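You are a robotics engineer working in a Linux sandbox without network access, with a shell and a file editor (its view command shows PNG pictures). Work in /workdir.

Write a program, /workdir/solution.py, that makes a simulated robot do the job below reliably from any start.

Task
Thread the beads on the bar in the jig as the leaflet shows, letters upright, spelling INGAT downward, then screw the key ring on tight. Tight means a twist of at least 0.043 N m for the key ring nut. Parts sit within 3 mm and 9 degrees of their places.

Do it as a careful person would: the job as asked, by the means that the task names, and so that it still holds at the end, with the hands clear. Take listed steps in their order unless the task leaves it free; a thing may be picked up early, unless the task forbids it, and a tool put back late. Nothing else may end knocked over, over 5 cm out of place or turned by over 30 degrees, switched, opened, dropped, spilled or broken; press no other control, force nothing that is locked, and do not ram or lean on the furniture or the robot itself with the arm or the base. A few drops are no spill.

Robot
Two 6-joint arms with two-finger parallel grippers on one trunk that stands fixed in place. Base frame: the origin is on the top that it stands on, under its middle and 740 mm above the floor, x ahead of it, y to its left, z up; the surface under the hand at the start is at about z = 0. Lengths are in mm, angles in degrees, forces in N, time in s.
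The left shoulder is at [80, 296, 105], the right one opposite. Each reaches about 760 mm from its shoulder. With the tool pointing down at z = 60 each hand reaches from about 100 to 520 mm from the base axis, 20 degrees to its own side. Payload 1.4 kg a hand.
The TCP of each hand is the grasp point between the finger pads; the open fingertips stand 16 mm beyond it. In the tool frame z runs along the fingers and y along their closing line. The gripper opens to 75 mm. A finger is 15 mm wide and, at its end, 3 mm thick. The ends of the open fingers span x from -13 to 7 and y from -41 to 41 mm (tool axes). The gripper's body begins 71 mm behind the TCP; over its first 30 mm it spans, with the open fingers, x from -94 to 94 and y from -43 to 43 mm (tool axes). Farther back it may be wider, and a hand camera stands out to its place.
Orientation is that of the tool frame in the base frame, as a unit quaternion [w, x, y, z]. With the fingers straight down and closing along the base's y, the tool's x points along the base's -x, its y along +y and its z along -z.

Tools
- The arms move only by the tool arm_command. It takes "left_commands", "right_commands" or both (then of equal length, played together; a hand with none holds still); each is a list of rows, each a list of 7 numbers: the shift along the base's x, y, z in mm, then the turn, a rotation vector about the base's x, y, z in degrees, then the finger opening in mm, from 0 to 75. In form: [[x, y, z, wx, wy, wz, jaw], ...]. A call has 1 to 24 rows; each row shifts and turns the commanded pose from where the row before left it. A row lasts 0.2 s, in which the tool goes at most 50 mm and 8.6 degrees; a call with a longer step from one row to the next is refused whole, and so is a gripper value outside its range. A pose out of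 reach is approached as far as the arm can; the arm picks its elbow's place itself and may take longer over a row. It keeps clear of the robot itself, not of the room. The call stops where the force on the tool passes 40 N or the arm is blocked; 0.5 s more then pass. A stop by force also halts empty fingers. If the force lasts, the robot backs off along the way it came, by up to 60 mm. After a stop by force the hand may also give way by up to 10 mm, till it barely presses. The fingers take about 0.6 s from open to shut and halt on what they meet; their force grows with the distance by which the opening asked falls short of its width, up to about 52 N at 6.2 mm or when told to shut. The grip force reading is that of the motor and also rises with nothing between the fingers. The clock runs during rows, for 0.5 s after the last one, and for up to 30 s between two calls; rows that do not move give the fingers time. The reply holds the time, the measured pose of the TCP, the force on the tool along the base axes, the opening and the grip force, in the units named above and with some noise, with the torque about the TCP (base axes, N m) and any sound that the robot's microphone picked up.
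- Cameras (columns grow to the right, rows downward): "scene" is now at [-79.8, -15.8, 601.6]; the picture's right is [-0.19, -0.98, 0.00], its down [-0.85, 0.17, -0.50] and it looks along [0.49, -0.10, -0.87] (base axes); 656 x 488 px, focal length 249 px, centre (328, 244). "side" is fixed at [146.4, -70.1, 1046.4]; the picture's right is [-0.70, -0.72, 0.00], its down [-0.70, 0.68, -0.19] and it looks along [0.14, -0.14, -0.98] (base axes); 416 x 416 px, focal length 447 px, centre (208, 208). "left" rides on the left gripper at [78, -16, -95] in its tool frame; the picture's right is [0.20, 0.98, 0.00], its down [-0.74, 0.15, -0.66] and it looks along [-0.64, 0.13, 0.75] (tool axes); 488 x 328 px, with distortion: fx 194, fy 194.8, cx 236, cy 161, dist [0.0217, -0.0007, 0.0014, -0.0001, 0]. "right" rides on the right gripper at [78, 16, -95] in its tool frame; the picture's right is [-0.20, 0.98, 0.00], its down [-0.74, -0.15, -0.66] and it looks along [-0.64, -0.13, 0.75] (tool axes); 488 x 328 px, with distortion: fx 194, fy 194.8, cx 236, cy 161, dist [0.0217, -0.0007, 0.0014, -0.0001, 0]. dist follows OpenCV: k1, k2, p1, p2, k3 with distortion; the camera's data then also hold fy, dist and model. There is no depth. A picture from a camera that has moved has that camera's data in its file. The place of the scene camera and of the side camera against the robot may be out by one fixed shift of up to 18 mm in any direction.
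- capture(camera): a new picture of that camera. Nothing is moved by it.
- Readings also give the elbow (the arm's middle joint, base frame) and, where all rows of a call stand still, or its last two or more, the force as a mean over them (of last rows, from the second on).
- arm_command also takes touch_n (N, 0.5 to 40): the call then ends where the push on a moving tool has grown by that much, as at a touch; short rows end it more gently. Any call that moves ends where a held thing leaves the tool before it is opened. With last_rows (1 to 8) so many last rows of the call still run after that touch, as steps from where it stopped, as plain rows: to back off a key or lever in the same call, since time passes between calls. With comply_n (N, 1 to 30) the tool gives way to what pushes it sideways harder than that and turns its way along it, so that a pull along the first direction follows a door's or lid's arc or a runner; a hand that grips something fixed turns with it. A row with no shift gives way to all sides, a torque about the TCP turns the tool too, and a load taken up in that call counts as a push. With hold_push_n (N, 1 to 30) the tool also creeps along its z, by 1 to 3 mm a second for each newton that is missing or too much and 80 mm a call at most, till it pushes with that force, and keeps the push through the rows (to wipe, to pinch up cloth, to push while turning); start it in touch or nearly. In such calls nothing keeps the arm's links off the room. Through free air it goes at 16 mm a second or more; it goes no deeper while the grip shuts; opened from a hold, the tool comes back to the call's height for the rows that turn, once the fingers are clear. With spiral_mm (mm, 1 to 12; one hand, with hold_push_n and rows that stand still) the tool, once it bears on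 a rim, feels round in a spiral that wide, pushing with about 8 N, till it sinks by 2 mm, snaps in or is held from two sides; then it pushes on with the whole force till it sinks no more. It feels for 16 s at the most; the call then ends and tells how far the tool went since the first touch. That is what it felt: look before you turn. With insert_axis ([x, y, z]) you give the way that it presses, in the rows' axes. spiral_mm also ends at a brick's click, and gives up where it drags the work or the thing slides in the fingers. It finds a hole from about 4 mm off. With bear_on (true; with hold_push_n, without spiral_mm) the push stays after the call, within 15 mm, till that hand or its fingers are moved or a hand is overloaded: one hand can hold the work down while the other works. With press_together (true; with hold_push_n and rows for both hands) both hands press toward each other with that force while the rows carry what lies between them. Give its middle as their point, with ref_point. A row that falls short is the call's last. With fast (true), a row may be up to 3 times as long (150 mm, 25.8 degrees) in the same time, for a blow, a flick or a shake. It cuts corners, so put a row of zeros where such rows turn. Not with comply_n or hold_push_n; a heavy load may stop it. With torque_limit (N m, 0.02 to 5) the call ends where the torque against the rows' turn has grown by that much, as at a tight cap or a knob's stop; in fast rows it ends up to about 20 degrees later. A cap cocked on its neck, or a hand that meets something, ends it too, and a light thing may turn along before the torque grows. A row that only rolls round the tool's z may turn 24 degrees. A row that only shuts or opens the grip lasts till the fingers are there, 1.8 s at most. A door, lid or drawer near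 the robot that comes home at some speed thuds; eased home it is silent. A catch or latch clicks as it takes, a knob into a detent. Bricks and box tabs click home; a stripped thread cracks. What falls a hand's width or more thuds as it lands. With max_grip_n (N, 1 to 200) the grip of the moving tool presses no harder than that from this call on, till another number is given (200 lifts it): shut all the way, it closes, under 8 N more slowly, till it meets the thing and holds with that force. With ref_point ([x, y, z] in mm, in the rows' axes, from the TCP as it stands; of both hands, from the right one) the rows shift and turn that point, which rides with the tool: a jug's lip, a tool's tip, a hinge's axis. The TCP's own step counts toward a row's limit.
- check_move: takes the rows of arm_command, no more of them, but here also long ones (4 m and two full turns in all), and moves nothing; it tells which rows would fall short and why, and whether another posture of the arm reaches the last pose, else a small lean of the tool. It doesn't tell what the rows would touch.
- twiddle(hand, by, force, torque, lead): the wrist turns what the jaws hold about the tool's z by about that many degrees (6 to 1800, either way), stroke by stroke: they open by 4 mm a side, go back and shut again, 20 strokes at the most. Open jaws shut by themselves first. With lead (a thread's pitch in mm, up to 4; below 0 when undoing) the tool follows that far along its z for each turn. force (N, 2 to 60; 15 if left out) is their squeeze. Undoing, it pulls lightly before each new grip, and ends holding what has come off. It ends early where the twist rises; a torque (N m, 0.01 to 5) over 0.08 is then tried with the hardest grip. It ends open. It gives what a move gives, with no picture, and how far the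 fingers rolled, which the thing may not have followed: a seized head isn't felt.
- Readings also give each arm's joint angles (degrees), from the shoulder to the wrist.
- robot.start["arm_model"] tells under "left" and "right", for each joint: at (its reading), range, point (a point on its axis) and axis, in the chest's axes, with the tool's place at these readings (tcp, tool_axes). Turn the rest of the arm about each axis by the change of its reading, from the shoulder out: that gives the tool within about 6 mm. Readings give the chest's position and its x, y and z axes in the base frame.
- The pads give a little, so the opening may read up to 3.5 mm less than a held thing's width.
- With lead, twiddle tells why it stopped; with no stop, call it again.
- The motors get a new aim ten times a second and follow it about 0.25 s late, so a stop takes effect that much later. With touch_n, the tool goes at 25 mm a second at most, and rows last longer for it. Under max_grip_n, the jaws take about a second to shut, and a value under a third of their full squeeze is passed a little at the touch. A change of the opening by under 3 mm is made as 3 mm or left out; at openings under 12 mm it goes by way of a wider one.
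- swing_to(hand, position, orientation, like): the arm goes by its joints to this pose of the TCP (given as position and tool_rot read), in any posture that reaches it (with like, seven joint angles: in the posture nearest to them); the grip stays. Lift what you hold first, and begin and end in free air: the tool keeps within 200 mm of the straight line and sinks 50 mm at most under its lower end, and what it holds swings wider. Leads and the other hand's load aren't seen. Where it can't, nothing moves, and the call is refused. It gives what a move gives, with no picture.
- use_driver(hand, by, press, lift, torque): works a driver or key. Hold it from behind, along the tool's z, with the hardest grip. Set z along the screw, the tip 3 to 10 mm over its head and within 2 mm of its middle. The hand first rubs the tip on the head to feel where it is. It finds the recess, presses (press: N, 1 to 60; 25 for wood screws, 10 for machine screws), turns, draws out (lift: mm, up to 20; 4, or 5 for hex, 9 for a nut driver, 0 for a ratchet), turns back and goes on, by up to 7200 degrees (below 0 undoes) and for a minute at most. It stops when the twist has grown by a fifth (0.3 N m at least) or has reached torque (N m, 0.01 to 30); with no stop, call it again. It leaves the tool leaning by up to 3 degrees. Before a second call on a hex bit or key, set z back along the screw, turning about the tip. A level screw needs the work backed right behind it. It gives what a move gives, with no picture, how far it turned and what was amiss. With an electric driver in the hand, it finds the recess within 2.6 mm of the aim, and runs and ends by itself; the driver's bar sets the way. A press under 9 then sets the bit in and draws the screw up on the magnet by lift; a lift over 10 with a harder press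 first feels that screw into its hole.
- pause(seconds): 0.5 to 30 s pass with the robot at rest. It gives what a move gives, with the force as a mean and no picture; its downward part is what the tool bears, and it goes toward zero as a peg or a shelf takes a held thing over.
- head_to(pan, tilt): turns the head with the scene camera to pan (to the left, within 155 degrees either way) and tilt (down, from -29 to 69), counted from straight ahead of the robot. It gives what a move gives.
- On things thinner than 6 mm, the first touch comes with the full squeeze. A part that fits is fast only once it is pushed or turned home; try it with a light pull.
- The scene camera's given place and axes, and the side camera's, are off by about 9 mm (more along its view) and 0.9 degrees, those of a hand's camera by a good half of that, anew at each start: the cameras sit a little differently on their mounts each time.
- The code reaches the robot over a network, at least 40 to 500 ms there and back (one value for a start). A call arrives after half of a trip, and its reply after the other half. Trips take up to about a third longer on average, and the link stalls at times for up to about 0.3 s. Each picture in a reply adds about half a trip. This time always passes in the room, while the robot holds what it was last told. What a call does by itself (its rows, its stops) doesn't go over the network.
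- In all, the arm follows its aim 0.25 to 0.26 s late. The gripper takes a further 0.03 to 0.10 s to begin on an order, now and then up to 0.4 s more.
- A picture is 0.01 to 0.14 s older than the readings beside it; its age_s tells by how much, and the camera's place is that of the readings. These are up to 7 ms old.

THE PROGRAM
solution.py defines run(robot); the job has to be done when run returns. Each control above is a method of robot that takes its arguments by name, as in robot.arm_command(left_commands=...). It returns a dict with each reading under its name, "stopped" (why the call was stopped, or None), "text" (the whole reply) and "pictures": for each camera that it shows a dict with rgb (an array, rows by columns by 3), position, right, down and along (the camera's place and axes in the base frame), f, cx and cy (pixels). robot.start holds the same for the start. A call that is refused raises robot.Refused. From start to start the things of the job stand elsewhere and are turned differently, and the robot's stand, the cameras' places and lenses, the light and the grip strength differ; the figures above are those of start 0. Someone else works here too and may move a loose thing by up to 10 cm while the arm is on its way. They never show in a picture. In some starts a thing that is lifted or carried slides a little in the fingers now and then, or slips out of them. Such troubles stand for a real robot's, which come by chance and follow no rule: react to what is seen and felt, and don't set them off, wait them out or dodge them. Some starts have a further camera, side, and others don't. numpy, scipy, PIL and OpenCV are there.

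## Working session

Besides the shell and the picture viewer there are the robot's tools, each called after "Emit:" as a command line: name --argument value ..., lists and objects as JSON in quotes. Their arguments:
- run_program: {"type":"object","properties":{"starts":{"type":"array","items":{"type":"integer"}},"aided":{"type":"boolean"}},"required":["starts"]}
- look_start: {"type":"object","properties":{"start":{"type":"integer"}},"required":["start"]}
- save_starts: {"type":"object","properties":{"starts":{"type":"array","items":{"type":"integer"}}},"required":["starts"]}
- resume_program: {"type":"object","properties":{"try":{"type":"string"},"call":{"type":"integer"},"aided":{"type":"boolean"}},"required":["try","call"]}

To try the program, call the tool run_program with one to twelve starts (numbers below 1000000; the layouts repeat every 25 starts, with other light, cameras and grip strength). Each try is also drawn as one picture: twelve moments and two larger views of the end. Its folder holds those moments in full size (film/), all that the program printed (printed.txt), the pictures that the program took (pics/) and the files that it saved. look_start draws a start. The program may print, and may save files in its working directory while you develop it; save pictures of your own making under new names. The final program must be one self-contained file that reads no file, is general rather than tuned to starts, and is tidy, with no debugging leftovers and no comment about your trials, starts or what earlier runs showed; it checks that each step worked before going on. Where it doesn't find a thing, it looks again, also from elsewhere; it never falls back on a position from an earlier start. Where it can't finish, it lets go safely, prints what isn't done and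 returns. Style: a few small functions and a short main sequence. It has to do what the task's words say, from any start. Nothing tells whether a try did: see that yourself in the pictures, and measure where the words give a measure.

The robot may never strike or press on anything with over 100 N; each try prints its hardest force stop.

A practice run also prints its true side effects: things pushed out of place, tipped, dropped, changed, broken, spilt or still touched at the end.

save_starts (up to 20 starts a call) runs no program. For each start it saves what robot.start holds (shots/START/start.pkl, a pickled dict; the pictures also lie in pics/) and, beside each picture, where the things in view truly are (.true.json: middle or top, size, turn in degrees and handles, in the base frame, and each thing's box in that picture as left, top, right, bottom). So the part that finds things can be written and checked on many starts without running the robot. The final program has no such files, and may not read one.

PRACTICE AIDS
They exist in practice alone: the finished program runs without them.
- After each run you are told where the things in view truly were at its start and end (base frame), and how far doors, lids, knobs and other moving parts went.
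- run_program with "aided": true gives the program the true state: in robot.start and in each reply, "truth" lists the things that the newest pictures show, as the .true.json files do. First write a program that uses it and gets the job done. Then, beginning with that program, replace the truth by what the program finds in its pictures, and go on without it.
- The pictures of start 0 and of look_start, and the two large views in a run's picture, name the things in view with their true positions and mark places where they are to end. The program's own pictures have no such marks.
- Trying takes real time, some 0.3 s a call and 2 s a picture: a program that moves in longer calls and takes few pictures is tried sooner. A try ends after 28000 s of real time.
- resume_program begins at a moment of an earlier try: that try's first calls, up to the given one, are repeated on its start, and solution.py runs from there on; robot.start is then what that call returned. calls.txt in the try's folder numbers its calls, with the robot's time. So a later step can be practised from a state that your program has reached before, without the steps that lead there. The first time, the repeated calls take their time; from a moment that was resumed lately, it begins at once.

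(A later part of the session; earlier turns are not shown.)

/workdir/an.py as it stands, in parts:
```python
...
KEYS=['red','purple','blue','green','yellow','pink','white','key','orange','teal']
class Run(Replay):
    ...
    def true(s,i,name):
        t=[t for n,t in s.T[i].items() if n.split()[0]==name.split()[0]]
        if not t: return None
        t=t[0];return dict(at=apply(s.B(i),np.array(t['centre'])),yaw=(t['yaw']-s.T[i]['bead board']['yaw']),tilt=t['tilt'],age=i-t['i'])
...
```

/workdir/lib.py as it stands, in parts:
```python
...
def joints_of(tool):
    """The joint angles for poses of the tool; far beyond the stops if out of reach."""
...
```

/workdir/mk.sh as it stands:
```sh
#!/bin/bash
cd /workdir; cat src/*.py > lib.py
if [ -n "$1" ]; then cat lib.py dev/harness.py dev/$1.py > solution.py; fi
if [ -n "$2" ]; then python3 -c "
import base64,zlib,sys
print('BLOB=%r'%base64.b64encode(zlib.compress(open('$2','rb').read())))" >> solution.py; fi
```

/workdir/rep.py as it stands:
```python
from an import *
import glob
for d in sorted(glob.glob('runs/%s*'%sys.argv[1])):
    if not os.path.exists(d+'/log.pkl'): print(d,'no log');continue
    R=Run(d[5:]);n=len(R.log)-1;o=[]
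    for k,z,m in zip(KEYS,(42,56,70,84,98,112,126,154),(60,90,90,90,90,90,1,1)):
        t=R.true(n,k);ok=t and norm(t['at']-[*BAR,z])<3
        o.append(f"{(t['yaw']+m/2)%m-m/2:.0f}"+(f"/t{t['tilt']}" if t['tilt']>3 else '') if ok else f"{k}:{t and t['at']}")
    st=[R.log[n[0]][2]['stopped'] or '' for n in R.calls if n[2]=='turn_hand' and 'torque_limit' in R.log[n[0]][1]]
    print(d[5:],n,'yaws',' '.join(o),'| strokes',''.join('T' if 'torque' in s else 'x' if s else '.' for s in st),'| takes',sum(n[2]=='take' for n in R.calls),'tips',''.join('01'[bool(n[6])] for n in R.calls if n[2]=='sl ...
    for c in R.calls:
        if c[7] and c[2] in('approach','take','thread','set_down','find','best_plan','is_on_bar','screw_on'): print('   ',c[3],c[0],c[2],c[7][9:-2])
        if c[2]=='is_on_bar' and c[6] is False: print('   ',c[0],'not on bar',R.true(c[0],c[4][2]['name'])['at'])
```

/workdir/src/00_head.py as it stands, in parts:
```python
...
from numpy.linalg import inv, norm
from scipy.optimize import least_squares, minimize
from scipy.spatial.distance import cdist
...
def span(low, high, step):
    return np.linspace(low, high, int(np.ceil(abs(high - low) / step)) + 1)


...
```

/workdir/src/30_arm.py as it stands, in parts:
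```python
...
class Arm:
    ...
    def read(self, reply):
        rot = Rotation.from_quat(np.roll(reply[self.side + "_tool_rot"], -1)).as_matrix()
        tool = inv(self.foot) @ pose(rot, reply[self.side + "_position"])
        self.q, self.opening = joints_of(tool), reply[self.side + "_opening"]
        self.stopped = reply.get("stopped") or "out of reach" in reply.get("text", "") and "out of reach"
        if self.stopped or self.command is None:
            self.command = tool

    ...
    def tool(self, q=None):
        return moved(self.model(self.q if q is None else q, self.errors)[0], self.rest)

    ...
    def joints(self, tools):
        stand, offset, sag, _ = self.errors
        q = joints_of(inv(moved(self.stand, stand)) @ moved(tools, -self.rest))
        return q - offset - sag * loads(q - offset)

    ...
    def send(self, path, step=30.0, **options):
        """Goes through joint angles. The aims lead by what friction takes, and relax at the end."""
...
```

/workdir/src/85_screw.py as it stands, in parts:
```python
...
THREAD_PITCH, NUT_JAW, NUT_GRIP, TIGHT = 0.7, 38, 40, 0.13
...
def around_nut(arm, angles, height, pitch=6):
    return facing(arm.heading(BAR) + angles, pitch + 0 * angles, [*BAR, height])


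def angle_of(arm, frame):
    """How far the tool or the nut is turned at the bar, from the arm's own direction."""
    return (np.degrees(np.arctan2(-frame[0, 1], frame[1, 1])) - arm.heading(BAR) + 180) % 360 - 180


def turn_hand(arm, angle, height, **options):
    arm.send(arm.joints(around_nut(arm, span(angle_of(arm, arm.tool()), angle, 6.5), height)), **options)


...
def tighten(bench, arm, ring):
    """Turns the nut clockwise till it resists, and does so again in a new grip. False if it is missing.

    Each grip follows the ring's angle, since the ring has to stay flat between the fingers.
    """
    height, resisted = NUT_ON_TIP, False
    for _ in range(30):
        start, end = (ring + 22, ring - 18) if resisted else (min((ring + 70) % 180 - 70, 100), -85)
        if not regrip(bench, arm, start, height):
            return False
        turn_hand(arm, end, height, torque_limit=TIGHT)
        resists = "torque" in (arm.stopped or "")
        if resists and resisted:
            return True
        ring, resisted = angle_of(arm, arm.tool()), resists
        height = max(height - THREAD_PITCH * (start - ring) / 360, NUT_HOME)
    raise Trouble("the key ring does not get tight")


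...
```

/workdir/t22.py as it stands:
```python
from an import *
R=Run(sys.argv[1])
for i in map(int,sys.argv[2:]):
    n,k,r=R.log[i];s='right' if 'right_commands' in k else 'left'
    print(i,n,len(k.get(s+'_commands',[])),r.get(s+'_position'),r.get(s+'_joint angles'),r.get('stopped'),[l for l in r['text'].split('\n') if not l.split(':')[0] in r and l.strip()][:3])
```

```bash
cd /workdir && export OMP_NUM_THREADS=1 OPENBLAS_NUM_THREADS=1; python3 rep.py 037; cat an.py; python3 an.py 037_start110 330 510 regrip,turn_hand,screw_on | cut -c1-220 | head -80
```

```text
037_start110 507 yaws 18 33 44 -31 -11 -3 0 0 | strokes ............T..xT..x.T.xxT.T.. | takes 9 tips 11111111
    268 504 screw_on the key ring does not get tight
exec(open('/workdir/lib.py').read())
from tools import *
import os,time,sys
np.set_printoptions(precision=1,suppress=True,linewidth=200)
KEYS=['red','purple','blue','green','yellow','pink','white','key','orange','teal']
class Run(Replay):
    def __init__(s,run):
        super().__init__(run);s.name=run;s.T=[];T={}
        for i,(n,k,r) in enumerate(s.log):
            if r.get('truth'): T=dict(T,**{t['name']:dict(t,i=i) for t in r['truth']})
            s.T.append(T)
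        s.calls=[n for n in s.notes if n[1]=='call'];s.looks={n[0]:n for n in s.notes if n[1]=='look'}
    def B(s,i):
        b=s.T[i]['bead board'];return inv(pose(spin(Z,b['yaw']),[*b['centre'][:2],0]))
    def true(s,i,name):
        t=[t for n,t in s.T[i].items() if n.split()[0]==name.split()[0]]
        if not t: return None
        t=t[0];return dict(at=apply(s.B(i),np.array(t['centre'])),yaw=(t['yaw']-s.T[i]['bead board']['yaw']),tilt=t['tilt'],age=i-t['i'])
    def view(s,i):
        _,_,side,cam,tool,opening,fixed=s.looks[i][:7]
        v=View(s.pic(i));v.pose=inv(tool)@cam
        v.hide(RAIL)
        for sg in (1,-1): v.hide((FINGER+Y*opening/2)*[1,sg,1])
        v.pose,v.fixed,v.tool,v.opening,v.side=cam,fixed,tool,opening,side
        return v
    def err(s,i,name,P):
        t=s.true(i,name)
        if P is None or t is None: return 'none'
        c=apply(P,Z*12.3*(name=='key ring'));tilt=np.degrees(np.arccos(np.clip(P[2,2],-1,1)))
        m={'red':60,'key':180}.get(name.split()[0],90)
        yaw=(np.degrees(np.arctan2(P[1,0],P[0,0]))-t['yaw']+m/2)%m-m/2
        return f"e{c-t['at']} tilt {tilt:.0f}/{t['tilt']} dyaw {yaw:.0f}"+(f" age{t['age']}" if t['age'] else '')
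    def show(s,lo=0,hi=1e9,only=None):
        for n in s.calls:
            i,_,f,i0,before,after,r,exc,cpu=n
            if not lo<=i<=hi or only and f not in only: continue
            part=[x for x in after if isinstance(x,dict) and 'name' in x];arm=[x for x in after if isinstance(x,dict) and 'side' in x]
            fx='' if i not in s.looks else ('F' if s.looks[i][6] else 'u')
            o=f'{i0}-{i}{fx} {f} '
            if f=='recognise': o+=f"{part[0]['name']} {r[0]:.1f} {r[1][:3,3]} "+s.err(i,part[0]['name'],r[1])
            elif f=='best_plan': o+=f"ease {r[0]:.1f} threads {r[4]} jaw {r[2]}" if r else ''
            elif f in('carry','slip_over_tip','take') and arm[0]['load']:
                a=arm[0];t=s.true(i,a['load']);o+=f"{r} jaw {a['opening']} held {a['held'][:3,3]} "+s.err(i,a['load'],a['tool']@a['held'])+f" true {t['at']-[*BAR,0]}"
            elif part and f in('examine','locate','find','approach','inspect','is_on_bar'): o+=f"{part[0]['name']} {r} {part[0]['pose'][:3,3] if part[0]['pose'] is not None else ''} "+s.err(i,part[0]['name'],part[0]['pose'])
            elif f=='stroke': o+=f"{r} jaw {arm[0]['opening']}"
            print(o,exc or '')
    def crop(s,i,at=None,half=50,k=3):
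        v=s.view(i);im=v.rgb.astype(np.uint8)
        if at is None: return im
        c=v.pixels(at).round().astype(int);im=np.pad(im,((200,200),(200,200),(0,0)));c=np.clip(c,-100,[580,420])+200
        return up(im[c[1]-half:c[1]+half,c[0]-half:c[0]+half],k)
SPEC=dict(zip(KEYS,CHARM+SPARES))
PARTS={k:Part(*s) for k,s in SPEC.items()}
def bench_of(R):
    if 'bench' not in R.__dict__: R.bench=Bench(R)
    return R.bench
def full_view(R,i):
    b=bench_of(R);b.threaded=sum(1 for n in R.calls if n[2]==('thread' if R.name<'026' else 'bring_on_bar' if R.name<'037' else 'mount') and not n[7] and n[0]<i)
    v=R.view(i);a=[x for x in b.arms if x.side==v.side][0];a.balance=0
    if not v.fixed:
        js=[j for j in R.looks if j<i and R.looks[j][6] and R.looks[j][2]==v.side]
        if js: a.balance=full_view(R,js[-1]).balance
    a.look=lambda:v;v=b.look(a);v.balance=a.balance;return v
def zoom(v,img,at,half=32,k=4):
    c=np.clip(v.pixels(at).round().astype(int),-100,[580,420])+200
    if img.ndim==2: img=np.dstack([np.clip(127+127*img,0,255)]*3)
    im=np.pad(img.astype(np.uint8),((200,200),(200,200),(0,0)))
    return up(im[c[1]-half:c[1]+half,c[0]-half:c[0]+half],k)
if __name__=='__main__':
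    a=sys.argv;Run(a[1]).show(int(a[2]) if a[2:] else 0,int(a[3]) if a[3:] else 1e9,a[4].split(',') if a[4:] else None)
329-331 turn_hand  
328-333 regrip  
333-335 turn_hand  
336-338 turn_hand  
335-340 regrip  
340-342 turn_hand  
343-345 turn_hand  
342-347 regrip  
347-349 turn_hand  
350-352 turn_hand  
349-356 regrip  
356-358 turn_hand  
359-361 turn_hand  
358-363 regrip  
363-365 turn_hand  
366-367 turn_hand  
365-371 regrip  
371-372 turn_hand  
373-374 turn_hand  
372-376 regrip  
376-377 turn_hand  
378-380 turn_hand  
377-384 regrip  
384-385 turn_hand  
386-387 turn_hand  
385-390 regrip  
390-391 turn_hand  
392-393 turn_hand  
391-398 regrip  
398-399 turn_hand  
400-401 turn_hand  
399-406 regrip  
406-407 turn_hand  
408-410 turn_hand  
407-413 regrip  
413-414 turn_hand  
415-416 turn_hand  
414-421 regrip  
421-422 turn_hand  
423-425 turn_hand  
422-428 regrip  
428-429 turn_hand  
430-431 turn_hand  
429-439 regrip  
439-440 turn_hand  
441-442 turn_hand  
440-447 regrip  
447-449 turn_hand  
450-452 turn_hand  
449-455 regrip  
455-457 turn_hand  
458-460 turn_hand  
457-463 regrip  
463-464 turn_hand  
465-466 turn_hand  
464-471 regrip  
471-472 turn_hand  
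473-474 turn_hand  
472-477 regrip  
477-478 turn_hand  
479-480 turn_hand  
478-488 regrip  
488-489 turn_hand  
490-491 turn_hand  
489-499 regrip  
499-501 turn_hand  
502-503 turn_hand  
268-504 screw_on  Trouble('the key ring does not get tight')
```

View /workdir/runs/037_start110/film.png

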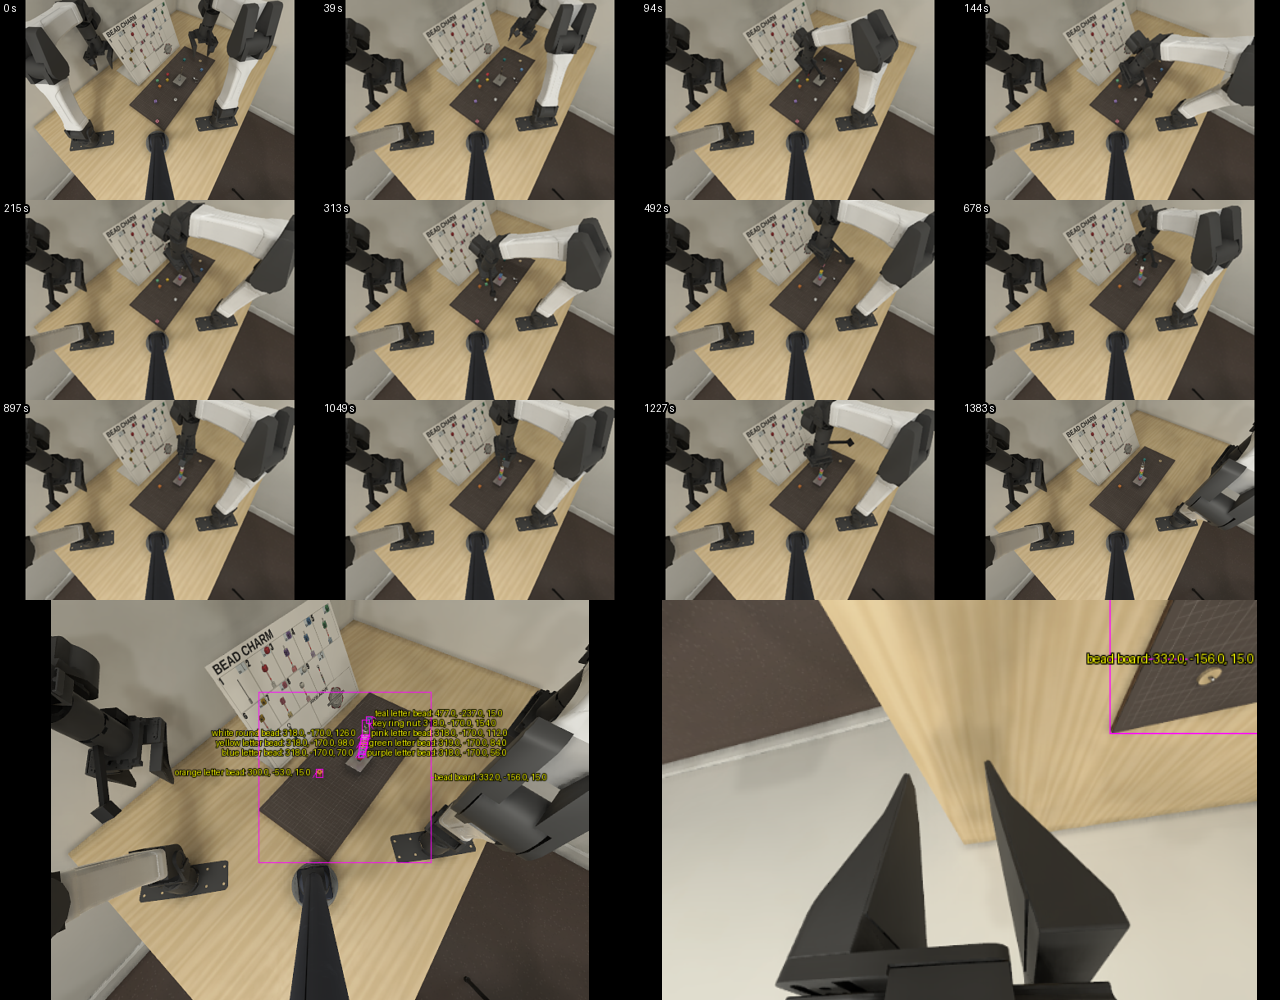

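```bash
cd /workdir && export OMP_NUM_THREADS=1 OPENBLAS_NUM_THREADS=1; cat > s4.py <<'EOF'
from an import *
R=Run(sys.argv[1]);lo=int(sys.argv[2]);hi=int(sys.argv[3])
side=[n for n in R.calls if n[2]=='turn_hand'][0][4][0]['side']
for i in range(lo,hi):
    n,k,r=R.log[i]
    if n!='arm_command':
        print(i,n,' '.join(f"{k[:2]}{(R.true(i,k)['yaw']):.0f}" for k in KEYS[:8]),'z',R.true(i,'key')['at']);continue
    rows=np.array(k[side+'_commands'])
    print(i,len(rows),'sum',rows[:,:6].sum(0),'jaw',rows[-1,6],{a:b for a,b in k.items() if 'commands' not in a},'q6',r[side+'_joint angles'][-1],'open',r[side+'_opening'],'T',r[side+'_torque'],'F',r[side+'_ft_force'],r['stopped'])
EOF
python3 s4.py 037_start110 352 410 | cut -c1-250
```

```text
352 11 sum [ 8.6 -0.6 -2.8  2.   0.4 43.6] jaw 38.0 {} q6 -88.8 open 38.0 T [0.03, -0.02, 0.03] F [0.6, -0.3, 0.2] None
353 capture re131 pu178 bl176 gr-91 ye-93 pi-93 wh222 ke-11 z [  0.  -19.8 154. ]
354 5 sum [-0.3 -0.3 -0.5 -0.3  0.3 -0.1] jaw 38.0 {} q6 -88.8 open 38.0 T [0.01, -0.03, -0.01] F [-0.3, 0.1, 0.7] None
355 5 sum [ 0.   0.   0.1 -0.1 -0.  -0.8] jaw 38.0 {} q6 -88.1 open 38.0 T [0.01, 0.0, 0.02] F [-0.5, -0.9, -0.9] None
356 2 sum [0. 0. 0. 0. 0. 0.] jaw 0.0 {'max_grip_n': 40} q6 -88.1 open 12.9 T [0.01, -0.06, -0.02] F [-0.5, -0.4, -0.1] None
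357 24 sum [  -5.9   -9.4    1.3   -3.3   -5.5 -136.1] jaw 0.0 {'torque_limit': 0.13} q6 37.1 open 12.9 T [0.08, -0.02, 0.05] F [1.5, 1.6, 1.5] None
358 11 sum [  3.8  10.8  -2.   -0.6  -2.1 -42.8] jaw 0.0 {'torque_limit': 0.13} q6 81.1 open 12.9 T [0.03, 0.01, 0.01] F [-0.4, -0.3, -0.7] None
359 2 sum [0. 0. 0. 0. 0. 0.] jaw 38.0 {'max_grip_n': 15.0} q6 81.1 open 38.0 T [0.06, -0.01, 0.0] F [0.9, -1.3, 0.5] None
360 24 sum [ -7.4  -1.7   3.2   4.7   2.3 136.2] jaw 38.0 {} q6 -44.0 open 38.0 T [-0.04, -0.08, -0.01] F [2.0, 0.6, 0.0] None
361 11 sum [ 9.4  0.2 -2.5  1.9  0.4 43.5] jaw 38.0 {} q6 -89.0 open 38.0 T [-0.06, -0.01, 0.0] F [0.0, 0.0, -0.1] None
362 capture re131 pu178 bl176 gr-91 ye-93 pi-93 wh222 ke170 z [  0.  -19.8 154. ]
363 2 sum [0. 0. 0. 0. 0. 0.] jaw 0.0 {'max_grip_n': 40} q6 -88.9 open 12.9 T [-0.01, 0.01, 0.01] F [-0.3, 0.1, 0.8] None
364 24 sum [  -5.2   -9.5    1.7   -3.5   -5.8 -136.5] jaw 0.0 {'torque_limit': 0.13} q6 35.8 open 12.5 T [0.07, 0.02, 0.23] F [1.6, 1.2, 1.0] None
365 11 sum [  3.4  11.1  -2.7  -0.2  -2.  -43.1] jaw 0.0 {'torque_limit': 0.13} q6 50.3 open 13.2 T [-0.06, 0.04, 0.21] F [0.3, 1.3, -0.2] stopped in row 5 (right hand): the torque grew by the amount asked; the commanded pose is now the measured one
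366 2 sum [0. 0. 0. 0. 0. 0.] jaw 38.0 {'max_grip_n': 15.0} q6 48.8 open 38.0 T [0.01, 0.01, -0.02] F [0.8, -0.1, 1.1] None
367 10 sum [ 1.3  1.1  0.3  0.9  0.5 21.9] jaw 38.0 {} q6 28.3 open 38.0 T [-0.02, -0.01, 0.0] F [0.3, 0.8, 0.6] None
368 capture re132 pu179 bl177 gr-90 ye-92 pi-92 wh223 ke58 z [  0.  -19.8 154. ]
369 5 sum [-0.2  0.7 -0.4  0.3  0.3  0.4] jaw 38.0 {} q6 28.3 open 38.0 T [-0.01, 0.0, -0.04] F [-0.2, 0.0, 0.0] None
370 5 sum [ 0.1  0.   0.  -0.2 -0.1 -0.6] jaw 38.0 {} q6 29.2 open 38.0 T [0.0, 0.01, 0.0] F [0.7, -0.4, 0.9] None
371 2 sum [0. 0. 0. 0. 0. 0.] jaw 0.0 {'max_grip_n': 40} q6 29.2 open 12.5 T [-0.01, 0.01, -0.05] F [0.2, 0.9, 1.0] None
372 13 sum [ -0.5   0.6  -0.5  -2.1  -1.7 -39.6] jaw 0.0 {'torque_limit': 0.13} q6 61.4 open 14.2 T [-0.06, 0.17, 0.87] F [1.2, -0.1, 0.2] None
373 2 sum [0. 0. 0. 0. 0. 0.] jaw 38.0 {'max_grip_n': 15.0} q6 65.9 open 38.3 T [0.04, -0.04, 0.05] F [-0.5, -0.1, 0.0] None
374 7 sum [ 0.  -0.1  0.6  0.4  0.   6.4] jaw 38.0 {} q6 60.4 open 38.3 T [0.02, -0.01, -0.01] F [-0.1, -1.5, -0.3] None
375 capture re131 pu178 bl176 gr-91 ye-93 pi-93 wh221 ke58 z [  0.  -19.8 154. ]
376 2 sum [0. 0. 0. 0. 0. 0.] jaw 0.0 {'max_grip_n': 40} q6 58.5 open 13.9 T [-0.11, 0.23, 0.34] F [1.0, -0.2, 0.9] None
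377 10 sum [ -0.3  -0.1  -0.7  -1.   -1.1 -20.2] jaw 0.0 {'torque_limit': 0.13} q6 77.5 open 15.8 T [0.02, 0.4, 0.52] F [1.6, -0.7, 0.9] None
378 2 sum [0. 0. 0. 0. 0. 0.] jaw 38.0 {'max_grip_n': 15.0} q6 79.0 open 38.0 T [0.01, -0.04, 0.02] F [0.4, -0.5, 0.3] None
379 24 sum [-11.4  -2.6   3.2   6.3   3.  138.7] jaw 38.0 {} q6 -47.7 open 38.0 T [0.0, -0.07, -0.03] F [3.4, 0.7, 1.1] None
380 11 sum [13.3  1.2 -2.2  3.  -0.4 44.4] jaw 38.0 {} q6 -93.2 open 38.0 T [0.01, 0.02, 0.0] F [0.0, 0.8, -0.2] None
381 capture re119 pu165 bl163 gr-105 ye-107 pi-108 wh204 ke59 z [  0.  -19.8 154. ]
382 5 sum [ 0.6 -0.5 -1.1  0.1 -0.3  0.4] jaw 38.0 {} q6 -93.6 open 38.0 T [0.03, 0.0, -0.01] F [0.1, -0.6, 0.5] None
383 5 sum [ 0.   0.  -0.3  0.1  0.  -0.2] jaw 38.0 {} q6 -93.7 open 38.0 T [0.01, 0.0, 0.01] F [0.4, 1.1, 0.3] None
384 2 sum [0. 0. 0. 0. 0. 0.] jaw 0.0 {'max_grip_n': 40} q6 -93.8 open 20.8 T [0.02, 0.02, -0.02] F [0.5, 0.9, 1.6] None
385 24 sum [  -6.8   -8.5    3.2   -3.9   -3.7 -128.7] jaw 0.0 {'torque_limit': 0.13} q6 8.8 open 0.3 T [0.05, 0.01, 0.03] F [2.2, 2.0, 0.4] stopped in row 22 (right hand): the held thing left the tool; the commanded pose is now the measured one
386 2 sum [0. 0. 0. 0. 0. 0.] jaw 38.0 {'max_grip_n': 15.0} q6 9.6 open 38.6 T [0.0, 0.01, -0.03] F [0.3, 1.3, 0.6] None
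387 7 sum [-5.9  1.3  2.  -0.5  0.9  0. ] jaw 38.0 {} q6 9.9 open 38.6 T [-0.01, -0.01, -0.02] F [0.2, -0.3, 0.6] None
388 capture re134 pu188 bl187 gr-80 ye-81 pi-83 wh-131 ke60 z [  0.  -19.8 154. ]
389 5 sum [-0.1 -0.6 -0.2  0.  -0.   0.6] jaw 38.0 {} q6 9.0 open 38.6 T [0.02, 0.02, 0.03] F [0.0, 0.5, -0.3] None
390 2 sum [0. 0. 0. 0. 0. 0.] jaw 0.0 {'max_grip_n': 40} q6 9.0 open 12.9 T [-0.01, 0.03, -0.01] F [-0.6, -0.3, 0.4] None
391 19 sum [ -0.9   0.8  -1.2  -3.8  -2.7 -76. ] jaw 0.0 {'torque_limit': 0.13} q6 52.4 open 13.2 T [-0.12, 0.11, 0.22] F [0.9, 0.7, -0.1] stopped in row 13 (right hand): the torque grew by the amount asked; the commanded pose is now the measured one
392 2 sum [0. 0. 0. 0. 0. 0.] jaw 38.0 {'max_grip_n': 15.0} q6 50.4 open 38.3 T [0.01, -0.01, 0.03] F [-0.5, -0.5, 0.3] None
393 10 sum [ 1.6  0.8  0.2  0.4  0.  22. ] jaw 38.0 {} q6 30.5 open 38.3 T [-0.02, 0.02, -0.05] F [-0.7, 0.6, -0.7] None
394 capture re132 pu186 bl185 gr-81 ye-83 pi-84 wh-132 ke57 z [  0.  -19.8 154. ]
395 5 sum [ 0.   0.6 -0.5  0.1  0.2  0.7] jaw 38.0 {} q6 30.2 open 38.3 T [-0.02, -0.04, -0.02] F [-1.1, 0.9, -0.8] None
396 5 sum [ 0.1  0.   0.   0.1  0.1 -0.2] jaw 38.0 {} q6 30.3 open 38.3 T [-0.01, -0.01, -0.02] F [-1.3, -0.1, -0.5] None
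397 5 sum [ 0.  -0.1 -0.1  0.  -0.  -0.5] jaw 38.0 {} q6 30.7 open 38.3 T [0.01, -0.02, 0.01] F [0.1, -0.1, -0.9] None
398 2 sum [0. 0. 0. 0. 0. 0.] jaw 0.0 {'max_grip_n': 40} q6 30.6 open 12.5 T [0.0, -0.01, 0.0] F [-1.0, 0.4, 0.0] None
399 13 sum [ -0.6   0.6  -0.4  -2.7  -1.9 -39.8] jaw 0.0 {'torque_limit': 0.13} q6 63.5 open 14.5 T [-0.03, 0.19, 0.91] F [2.9, -1.1, 2.1] None
400 2 sum [0. 0. 0. 0. 0. 0.] jaw 38.0 {'max_grip_n': 15.0} q6 67.6 open 37.6 T [0.01, -0.05, 0.01] F [-0.3, -0.6, -0.3] None
401 7 sum [ 0.1 -0.1  0.6  0.3  0.1  6.5] jaw 38.0 {} q6 62.0 open 37.6 T [0.0, 0.02, 0.03] F [-0.7, 0.5, 0.6] None
402 capture re132 pu186 bl184 gr-82 ye-83 pi-84 wh-132 ke57 z [  0.  -19.8 154. ]
403 5 sum [-0.3  0.7 -0.3  0.6  0.4  0.9] jaw 38.0 {} q6 61.5 open 37.6 T [0.0, 0.0, -0.04] F [0.4, -0.8, 0.0] None
404 5 sum [ 0.   0.   0.   0.1 -0.   0.2] jaw 38.0 {} q6 61.2 open 37.6 T [-0.04, -0.02, -0.03] F [-0.6, 0.3, 0.1] None
405 5 sum [ 0.  -0.1  0.4  0.1  0.  -0.6] jaw 38.0 {} q6 61.6 open 37.6 T [0.01, -0.02, -0.05] F [-0.6, -0.8, 0.0] None
406 2 sum [0. 0. 0. 0. 0. 0.] jaw 0.0 {'max_grip_n': 40} q6 59.6 open 14.5 T [-0.14, 0.13, 0.35] F [0.5, -0.7, 2.8] None
407 10 sum [ -0.3   0.3  -0.8  -1.9  -1.5 -18.4] jaw 0.0 {'torque_limit': 0.13} q6 77.1 open 15.8 T [0.05, 0.4, 0.53] F [1.0, -1.0, 1.1] None
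408 2 sum [0. 0. 0. 0. 0. 0.] jaw 38.0 {'max_grip_n': 15.0} q6 78.9 open 38.0 T [0.0, -0.03, 0.01] F [0.3, 0.7, -0.3] None
409 24 sum [-11.9  -2.5   2.    6.5   3.9 139.2] jaw 38.0 {} q6 -48.3 open 38.0 T [0.0, -0.05, 0.02] F [2.2, 0.8, 1.1] None
```

```bash
cd /workdir && export OMP_NUM_THREADS=1 OPENBLAS_NUM_THREADS=1; cat > s5.py <<'EOF'
from an import *
import glob
np.set_printoptions(precision=1,suppress=True,linewidth=250)
for d in sorted(glob.glob('runs/03[3-7]*')):
    if not os.path.exists(d+'/log.pkl'): continue
    R=Run(d[5:]);print(d)
    c=0
    for i,(n,k,r) in enumerate(R.log):
        if 'torque_limit' in k:
            side=[a for a in k if 'commands' in a][0].split('_')[0]
            rows=np.array(k[side+'_commands']);T=r[side+'_torque'];T0=R.log[i-1][2].get(side+'_torque') or R.log[i-2][2].get(side+'_torque')
            if abs(T[2])>0.15 or r['stopped']:
                c+=1
                if c>7: break
                print('  ',i,k['torque_limit'],'T0',T0[2],'T',T[2],'open',r[side+'_opening'],(r['stopped'] or '')[8:45],'first',rows[0,3:6],'wz',rows[:14,5],'dt',round(r['clock']-R.log[i-1][2].get('clock',0),1))
EOF
python3 s5.py | cut -c1-260; python3 t22.py 037_start110 372 | head -40
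```

```text
runs/033_start100
   438 0.15 T0 0.03 T 0.22 open 13.6  first [-0.7 -1.3 -0.2] wz [-0.2 -4.  -4.  -6.4 -6.4 -6.4 -6.4 -6.4 -6.4 -6.4 -6.4 -6.4 -6.4 -6.4] dt 6.9
   439 0.15 T0 0.22 T 0.23 open 15.2 in row 4 (right hand): the torque gre first [ 0.1 -0.1 -6.4] wz [-6.4 -6.4 -6.4 -6.4 -6.4 -6.4 -6.4 -0.  -0.  -0.   1.6] dt 1.7
   446 0.15 T0 0.03 T 0.15 open 15.2 in row 7 (right hand): the torque gre first [-0.9 -1.5 -0.5] wz [-0.5 -3.8 -3.8 -6.1 -6.1 -6.1 -6.1 -6.1 -6.1 -6.1 -0.  -0.  -0.   1.9] dt 3.0
runs/033_start103
   502 0.15 T0 0.02 T 0.3 open 13.8  first [-0.2  1.9 -0.6] wz [-0.6 -3.7 -3.7 -6.4 -6.4 -6.4 -6.4 -6.4 -6.4 -6.4 -6.4 -6.4 -6.4 -6.4] dt 6.8
   503 0.15 T0 0.3 T 0.16 open 15.4 in row 4 (left hand): the torque grew first [-0.  -0.5 -6.4] wz [-6.4 -6.4 -6.4 -6.4 -6.4 -6.4 -6.4 -0.  -0.  -0.   1.4] dt 1.7
   510 0.15 T0 0.0 T -0.02 open 11.4 in row 14 (left hand): the held thing first [ 0.9 -1.4  0.4] wz [ 0.4 -4.  -4.  -6.3 -6.3 -6.3 -6.3 -6.3 -6.3 -6.3 -0.  -0.  -0.   1.8] dt 3.5
   517 0.15 T0 0.01 T -0.02 open 14.1 in row 11 (left hand): the held thing first [-1.2 -0.3 -0.5] wz [-0.5 -0.5 -3.7 -3.7 -6.4 -6.4 -6.4 -6.4 -6.4 -6.4 -6.4 -6.4 -6.4 -6.4] dt 3.3
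   531 0.15 T0 0.01 T 0.0 open 14.1 in row 10 (left hand): the held thing first [ 0.4  1.9 -0.4] wz [-0.4 -3.7 -3.7 -6.4 -6.4 -6.4 -6.4 -6.4 -6.4 -6.4 -6.4 -6.4 -6.4 -6.4] dt 2.7
   538 0.15 T0 -0.05 T 0.17 open 17.3  first [-1.3 -2.2  0.6] wz [ 0.6 -4.  -4.  -6.2 -6.2 -6.2 -6.2 -6.2 -6.2 -6.2 -3.1 -3.1 -6.2 -6.2] dt 5.6
   549 0.15 T0 0.03 T 0.04 open 14.1 in row 11 (left hand): the held thing first [ 0.1  1.1 -0.1] wz [-0.1 -0.1 -3.7 -3.8 -6.4 -6.4 -6.4 -6.4 -6.4 -6.4 -6.4 -6.4 -6.4 -6.4] dt 2.9
runs/033_start105
   506 0.15 T0 0.09 T 0.18 open 13.9 in row 3 (right hand): the torque gre first [ 0.  -0.1 -6.4] wz [-6.4 -6.4 -6.4 -6.4 -6.4 -6.4 -6.4 -0.  -0.  -0.   1.5] dt 1.4
   528 0.15 T0 0.01 T 0.01 open 14.0 in row 11 (right hand): the held thin first [0.5 1.4 1. ] wz [ 1.  -4.2 -4.2 -6.4 -6.5 -6.5 -6.5 -6.5 -6.4 -6.5 -6.5 -6.4 -6.5 -6.4] dt 3.0
   543 0.15 T0 0.02 T 0.17 open 2.8  first [-1.1 -0.4 -0.7] wz [-0.7 -3.7 -3.7 -6.4 -6.4 -6.4 -6.4 -6.4 -6.4 -6.4 -6.4 -6.4 -6.4 -6.4] dt 6.0
   544 0.15 T0 0.17 T -0.05 open 0.0 in row 6 (right hand): the held thing first [-0.  -0.  -6.4] wz [-6.4 -6.4 -6.4 -6.4 -6.4 -6.4 -6.4  0.   0.   0.   1.7] dt 2.1
   557 0.15 T0 0.12 T -0.02 open 0.0 in row 6 (right hand): the held thing first [-0.   0.  -6.4] wz [-6.4 -6.4 -6.4 -6.4 -6.4 -6.4 -6.4 -0.  -0.  -0.   2.1] dt 2.1
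   564 0.15 T0 -0.01 T -0.02 open 0.6 in row 20 (right hand): the held thin first [-1.2  0.9 -0.4] wz [-0.4 -3.7 -3.7 -6.5 -6.5 -6.5 -6.5 -6.5 -6.5 -6.5 -6.5 -6.5 -6.5 -6.5] dt 5.0
   586 0.15 T0 -0.02 T 0.03 open 14.1 in row 12 (right hand): the held thin first [-1.1  0.4 -0.3] wz [-0.3 -0.3 -3.6 -3.6 -6.5 -6.5 -6.5 -6.5 -6.5 -6.5 -6.5 -6.5 -6.5 -6.5] dt 3.0
runs/033_start107
   421 0.15 T0 0.01 T 0.28 open 13.7  first [-1.  -1.7  0.1] wz [ 0.1 -4.  -4.  -6.4 -6.4 -6.4 -6.4 -6.4 -6.4 -6.4 -6.4 -6.4 -6.4 -6.4] dt 6.3
   422 0.15 T0 0.28 T 0.16 open 15.2 in row 4 (right hand): the torque gre first [-0.4 -0.2 -6.4] wz [-6.4 -6.4 -6.4 -6.4 -6.4 -6.4 -6.4  0.   0.   0.   1.9] dt 1.4
   440 0.15 T0 0.13 T 0.13 open 14.1 in row 4 (right hand): the torque gre first [-0.4 -0.2 -6.4] wz [-6.4 -6.4 -6.4 -6.4 -6.4 -6.4 -6.4  0.   0.   0.   2. ] dt 1.3
   455 0.15 T0 0.08 T 0.03 open 0.0 in row 5 (right hand): the held thing first [-0.3 -0.2 -6.4] wz [-6.4 -6.4 -6.4 -6.4 -6.4 -6.4 -6.4  0.   0.   0.   1.9] dt 2.1
   468 0.15 T0 0.08 T 0.08 open 14.1 in row 5 (right hand): the torque gre first [-0.4 -0.2 -6.4] wz [-6.4 -6.4 -6.4 -6.4 -6.4 -6.4 -6.4 -6.4 -0.  -0.  -0.   1.9] dt 1.4
   476 0.15 T0 0.01 T 0.2 open 14.4 in row 6 (right hand): the torque gre first [-0.8 -2.2 -0.9] wz [-0.9 -3.4 -3.4 -5.9 -5.9 -5.9 -5.9 -5.9 -5.9 -5.9 -5.9  0.   0.   0. ] dt 2.6
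runs/034_start105
runs/035_start105
runs/036_start103
   563 0.15 T0 0.14 T 0.19 open 13.1 in row 4 (left hand): the torque grew first [-0.  -0.5 -6.4] wz [-6.4 -6.4 -6.4 -6.4 -6.4 -6.4 -6.4 -6.4 -0.  -0.  -0.   2.1] dt 1.6
   569 0.15 T0 -0.01 T 0.33 open 15.0 in row 9 (left hand): the torque grew first [ 0.2  1.4 -0.7] wz [-0.7 -3.6 -3.6 -5.7 -5.7 -5.7 -5.7 -5.7 -0.  -0.  -0.   2.4] dt 3.1
runs/036_start112
   545 0.15 T0 0.02 T 0.23 open 14.5 in row 24 (left hand): the torque gre first [ 0.1 -1.6 -0.2] wz [-0.2 -3.9 -3.9 -6.4 -6.4 -6.4 -6.4 -6.4 -6.4 -6.4 -6.4 -6.4 -6.4 -6.4] dt 5.6
   553 0.15 T0 0.02 T 0.35 open 15.8  first [ 1.4 -0.3 -0.2] wz [-0.2 -3.3 -3.3 -5.7 -5.7 -5.7 -5.7 -5.7  0.   0.   0.   2.2] dt 3.5
   566 0.15 T0 -0.02 T 0.51 open 13.3  first [-1.   1.6  0.2] wz [ 0.2 -3.8 -3.8 -6.3 -6.3 -6.3 -6.3 -6.3 -6.3 -6.3 -6.3 -6.3 -6.3 -6.3] dt 5.9
   567 0.15 T0 0.51 T 0.28 open 14.1 in row 3 (left hand): the torque grew first [-0.3 -0.2 -6.2] wz [-6.2 -6.2 -6.2 -6.2 -6.2 -6.2 -6.2 -6.2 -6.2  0.   0.   0.   2.2] dt 1.3
   572 0.15 T0 0.07 T 0.22 open 13.3 in row 5 (left hand): the torque grew first [ 1.2  0.2 -0.9] wz [-0.9 -3.6 -3.6 -5.6 -5.6 -5.6 -5.6 -5.6  0.   0.   0.   2.3] dt 1.9
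runs/036_start113
   483 0.15 T0 0.14 T 0.19 open 13.5 in row 4 (right hand): the torque gre first [ 0.5  0.1 -6.4] wz [-6.4 -6.4 -6.4 -6.4 -6.4 -6.4 -6.4  0.   0.   0.   2.1] dt 1.3
   489 0.15 T0 0.02 T 0.34 open 14.2 in row 7 (right hand): the torque gre first [-0.7 -2.4 -0.5] wz [-0.5 -3.6 -3.6 -5.8 -5.8 -5.8 -5.8 -5.8  0.   0.   0.   2.4] dt 2.5
runs/036_start114
   539 0.15 T0 0.1 T 0.18 open 13.1 in row 5 (right hand): the torque gre first [-0.1 -0.2 -6.3] wz [-6.3 -6.3 -6.3 -6.3 -6.3 -6.2 -6.2 -6.3 -6.2  0.   0.   0.   1.8] dt 2.4
   545 0.15 T0 0.0 T 0.27 open 15.4 in row 9 (right hand): the torque gre first [-0.9 -2.3 -0.4] wz [-0.4 -3.6 -3.6 -5.9 -5.9 -5.9 -5.9 -5.9 -0.  -0.  -0.   1.8] dt 3.4
runs/037_start110
   364 0.13 T0 0.01 T 0.23 open 12.5  first [ 1.5 -0.8  0.1] wz [ 0.1 -4.  -4.  -6.5 -6.5 -6.5 -6.5 -6.5 -6.4 -6.5 -6.4 -6.4 -6.4 -6.4] dt 5.8
   365 0.13 T0 0.23 T 0.21 open 13.2 in row 5 (right hand): the torque gre first [-0.2 -0.3 -6.4] wz [-6.4 -6.4 -6.4 -6.4 -6.4 -6.4 -6.4 -0.  -0.  -0.   1.6] dt 1.8
   372 0.13 T0 -0.05 T 0.87 open 14.2  first [ 0.7  1.  -0.2] wz [-0.2 -3.6 -3.6 -5.8 -5.8 -5.8 -5.8 -5.8 -5.8 -0.  -0.  -0.   2.3] dt 4.3
   377 0.13 T0 0.34 T 0.52 open 15.8  first [ 1.5 -1.   2. ] wz [ 2.  -3.8 -3.7 -5.8 -5.8 -5.7 -0.  -0.  -0.   2.6] dt 3.0
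   385 0.13 T0 -0.02 T 0.03 open 0.3 in row 22 (right hand): the held thin first [-1.6  0.5  0.2] wz [ 0.2 -3.2 -3.2 -4.  -4.  -6.4 -6.4 -6.4 -6.4 -6.4 -6.4 -6.4 -6.4 -6.4] dt 5.6
   391 0.13 T0 -0.01 T 0.22 open 13.2 in row 13 (right hand): the torque gr first [ 1.2 -0.7 -0.3] wz [-0.3 -2.8 -2.8 -2.8 -6.4 -6.3 -6.3 -6.3 -6.3 -6.3 -6.3 -6.3 -6.3 -6.3] dt 3.5
   399 0.13 T0 0.0 T 0.91 open 14.5  first [-1.8  1.2  0.3] wz [ 0.3 -3.7 -3.7 -5.9 -5.9 -5.9 -5.9 -5.9 -5.9  0.   0.   0.   2.4] dt 3.6
372 arm_command 13 [318.8, -174.7, 152.2] [21.8, 8.2, 0.0, 88.8, 83.0, 96.3, 61.4] None []
```

```bash
cd /workdir && cp -r src src_old6 && python3 - <<'EOF'
import re
p='src/85_screw.py';s=open(p).read()
s=s.replace('''    arm.send(arm.joints(around_nut(arm, span(angle_of(arm, arm.tool()), angle, 6.5), height)), **options)
''','''    """Turns the hand about the bar. The first row turns too, since a torque limit goes by its direction."""
    arm.send(arm.joints(around_nut(arm, span(angle_of(arm, arm.tool()), angle, 6.5)[1:], height)), **options)
''')
s=s.replace('''resists = "torque" in (arm.stopped or "")''','''resists = "torque" in (arm.stopped or "") or arm.twist > 2 * TIGHT''')
open(p,'w').write(s)
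p='src/30_arm.py';s=open(p).read()
s=s.replace('''        self.q, self.opening = joints_of(tool), reply[self.side + "_opening"]
''','''        self.q = joints_of(tool)
        self.opening, self.twist = reply[self.side + "_opening"], reply[self.side + "_torque"][2]
''')
open(p,'w').write(s)
p='src/00_head.py';s=open(p).read()
s=s.replace("import least_squares, minimize","import least_squares")
open(p,'w').write(s)
EOF
grep -n minimize src/*.py; ./mk.sh full
```

```text
(no output)
```

Emit:
run_program --starts '[110,116,117,119]' --aided true

```text
start 110: the program ran to its end; ended at 1068 s after 383 calls; force stops 0; side effects: none; picture: runs/038_start110/film.png
truly, at the start (base frame, mm): red flower bead middle [378.0, -112.0, 15.0], turned 99.0 degrees; purple letter bead middle [210.0, -18.0, 15.0], turned 92.0 degrees; blue letter bead middle [380.0, -320.0, 15.0], turned 122.0 degrees; green letter bead middle [341.0, -45.0, 15.0], turned -169.0 degrees; yellow letter bead middle [337.0, -103.0, 15.0], turned -157.0 degrees; pink letter bead middle [101.0, -12.0, 15.0], turned -141.0 degrees; white round bead middle [206.0, -124.0, 15.0], turned -169.0 degrees; key ring nut middle [314.0, -264.0, 15.0], turned -64.0 degrees; teal letter bead middle [477.0, -237.0, 15.0], turned -55.0 degrees; charm bar middle [318.0, -170.0, 76.0], turned -45.0 degrees; bead board middle [332.0, -156.0, 15.0], turned -45.0 degrees; orange letter bead middle [301.0, -53.0, 15.0], turned -48.0 degrees; bead charm leaflet middle [543.0, -21.0, 133.0], turned -47.0 degrees
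truly, at the end (base frame, mm): red flower bead middle [318.0, -170.0, 42.0], turned 78.0 degrees; purple letter bead middle [318.0, -170.0, 56.0], turned 131.0 degrees; blue letter bead middle [319.0, -170.0, 70.0], turned 131.0 degrees; green letter bead middle [319.0, -170.0, 84.0], turned -139.0 degrees; yellow letter bead middle [318.0, -170.0, 98.0], turned -137.0 degrees; pink letter bead middle [318.0, -170.0, 112.0], turned -138.0 degrees; white round bead middle [318.0, -170.0, 126.0], turned 177.0 degrees; key ring nut middle [318.0, -170.0, 154.0], turned 11.0 degrees; charm bar middle [318.0, -170.0, 76.0], turned -48.0 degrees; bead board middle [332.0, -156.0, 15.0], turned -45.0 degrees; orange letter bead middle [301.0, -53.0, 15.0], turned -48.0 degrees; teal letter bead middle [477.0, -237.0, 15.0], turned -55.0 degrees
The beads are on the bar and the key ring is tight.
calls 384 cpu 116

start 116: the program ran to its end; ended at 2501 s after 753 calls; force stops 0; side effects: none; picture: runs/038_start116/film.png
truly, at the start (base frame, mm): red flower bead middle [141.0, -33.0, 15.0], turned 126.0 degrees; purple letter bead middle [436.0, 220.0, 15.0], turned -7.0 degrees; blue letter bead middle [373.0, 13.0, 15.0], turned -62.0 degrees; green letter bead middle [349.0, 134.0, 15.0], turned -33.0 degrees; yellow letter bead middle [396.0, 225.0, 15.0], turned 24.0 degrees; pink letter bead middle [251.0, 81.0, 15.0], turned 151.0 degrees; white round bead middle [495.0, 43.0, 7.0], turned 109.0 degrees; key ring nut middle [60.0, -100.0, 15.0], turned 15.0 degrees; orange letter bead middle [407.0, 88.0, 15.0], turned -138.0 degrees; teal letter bead middle [223.0, -88.0, 15.0], turned -145.0 degrees; charm bar middle [290.0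, 71.0, 76.0], turned -135.0 degrees; bead board middle [304.0, 57.0, 15.0], turned -135.0 degrees; bead charm leaflet middle [551.0, -89.0, 133.0], turned -129.0 degrees
truly, at the end (base frame, mm): red flower bead middle [291.0, 70.0, 42.0], turned 164.0 degrees; purple letter bead middle [289.0, 70.0, 56.0], turned -45.0 degrees; blue letter bead middle [289.0, 70.0, 70.0], turned 53.0 degrees; green letter bead middle [290.0, 70.0, 84.0], turned -43.0 degrees; yellow letter bead middle [290.0, 70.0, 98.0], turned 44.0 degrees; pink letter bead middle [291.0, 71.0, 112.0], turned 136.0 degrees; white round bead middle [290.0, 70.0, 126.0], turned 48.0 degrees; key ring nut middle [60.0, -102.0, 8.0], turned 64.0 degrees; charm bar middle [290.0, 70.0, 76.0], turned -135.0 degrees; teal letter bead middle [223.0, -89.0, 15.0], turned -145.0 degrees; bead board middle [304.0, 56.0, 15.0], turned -135.0 degrees; orange letter bead middle [407.0, 88.0, 15.0], turned -138.0 degrees
Trying again: no free way for the left arm.
Trying again: the fingers do not get around the key ring.
Trying again: there is no way to take the key ring.
Trying again: there is no way to take the key ring.
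Trying again: the fingers do not get around the key ring.
Trying again: there is no way to take the key ring.
Trying again: there is no way to take the key ring.
Trying again: there is no way to take the key ring.
Trying again: there is no way to take the key ring.
Trying again: there is no way to take the key ring.
Trying again: there is no way to take the key ring.
Not done (the key ring is not to be found). Still to be put on: key ring.
calls 754 cpu 718

start 117: the program ran to its end; ended at 1182 s after 420 calls; force stops 0; side effects: none; picture: runs/038_start117/film.png
truly, at the start (base frame, mm): red flower bead middle [420.0, -232.0, 15.0], turned 170.0 degrees; purple letter bead middle [194.0, -200.0, 15.0], turned 131.0 degrees; blue letter bead middle [412.0, -422.0, 15.0], turned 53.0 degrees; green letter bead middle [334.0, -315.0, 15.0], turned -114.0 degrees; yellow letter bead middle [150.0, -148.0, 15.0], turned -137.0 degrees; pink letter bead middle [319.0, -88.0, 15.0], turned -60.0 degrees; white round bead middle [286.0, -57.0, 15.0], turned -68.0 degrees; key ring nut middle [238.0, -259.0, 15.0], turned 105.0 degrees; teal letter bead middle [442.0, -272.0, 15.0], turned -55.0 degrees; charm bar middle [283.0, -205.0, 76.0], turned -45.0 degrees; bead board middle [297.0, -191.0, 15.0], turned -45.0 degrees; orange letter bead middle [265.0, -88.0, 15.0], turned -48.0 degrees; bead charm leaflet middle [524.0, -12.0, 133.0], turned -46.0 degrees
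truly, at the end (base frame, mm): red flower bead middle [283.0, -205.0, 42.0], turned -162.0 degrees; purple letter bead middle [283.0, -205.0, 56.0], turned -134.0 degrees; blue letter bead middle [283.0, -205.0, 70.0], turned 46.0 degrees; green letter bead middle [283.0, -205.0, 84.0], turned -134.0 degrees; yellow letter bead middle [283.0, -205.0, 98.0], turned -133.0 degrees; pink letter bead middle [283.0, -205.0, 112.0], turned -46.0 degrees; white round bead middle [282.0, -205.0, 126.0], turned -77.0 degrees; key ring nut middle [298.0, 84.0, 13.0], turned 76.0 degrees; charm bar middle [283.0, -205.0, 76.0], turned -45.0 degrees; bead board middle [297.0, -191.0, 15.0], turned -45.0 degrees; teal letter bead middle [442.0, -272.0, 15.0], turned -55.0 degrees; orange letter bead middle [265.0, -88.0, 15.0], turned -48.0 degrees; bead charm leaflet middle [524.0, -12.0, 133.0], turned -46.0 degrees
Trying again: the fingers do not get around the key ring.
Trying again: the key ring does not lie still.
Not done (the key ring is not to be found). Still to be put on: key ring.
calls 421 cpu 282

start 119: the program ran to its end; ended at 1215 s after 445 calls; force stops 0; side effects: none; picture: runs/038_start119/film.png
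truly, at the start (base frame, mm): red flower bead middle [429.0, -124.0, 15.0], turned 110.0 degrees; purple letter bead middle [319.0, -153.0, 15.0], turned 132.0 degrees; blue letter bead middle [512.0, -359.0, 15.0], turned -166.0 degrees; green letter bead middle [165.0, -13.0, 15.0], turned -60.0 degrees; yellow letter bead middle [201.0, -71.0, 15.0], turned 141.0 degrees; pink letter bead middle [479.0, -226.0, 15.0], turned -127.0 degrees; white round bead middle [235.0, -169.0, 7.0], turned -44.0 degrees; key ring nut middle [407.0, -289.0, 15.0], turned 27.0 degrees; teal letter bead middle [513.0, -202.0, 15.0], turned -55.0 degrees; charm bar middle [354.0, -134.0, 76.0], turned -45.0 degrees; bead board middle [368.0, -120.0, 15.0], turned -45.0 degrees; orange letter bead middle [336.0, -18.0, 15.0], turned -48.0 degrees; bead charm leaflet middle [592.0, 61.0, 133.0], turned -44.0 degrees
truly, at the end (base frame, mm): red flower bead middle [353.0, -135.0, 42.0], turned 132.0 degrees; purple letter bead middle [353.0, -134.0, 56.0], turned 129.0 degrees; blue letter bead middle [354.0, -135.0, 70.0], turned -135.0 degrees; green letter bead middle [354.0, -134.0, 84.0], turned -48.0 degrees; yellow letter bead middle [354.0, -134.0, 98.0], turned 134.0 degrees; pink letter bead middle [354.0, -134.0, 112.0], turned -137.0 degrees; white round bead middle [354.0, -134.0, 126.0], turned -48.0 degrees; key ring nut middle [354.0, -134.0, 154.0], turned -168.0 degrees; charm bar middle [354.0, -134.0, 76.0], turned -48.0 degrees; bead board middle [368.0, -120.0, 15.0], turned -45.0 degrees; teal letter bead middle [513.0, -201.0, 15.0], turned -55.0 degrees
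Trying again: the fingers do not get around the white bead.
The beads are on the bar and the key ring is tight.
calls 446 cpu 176
```

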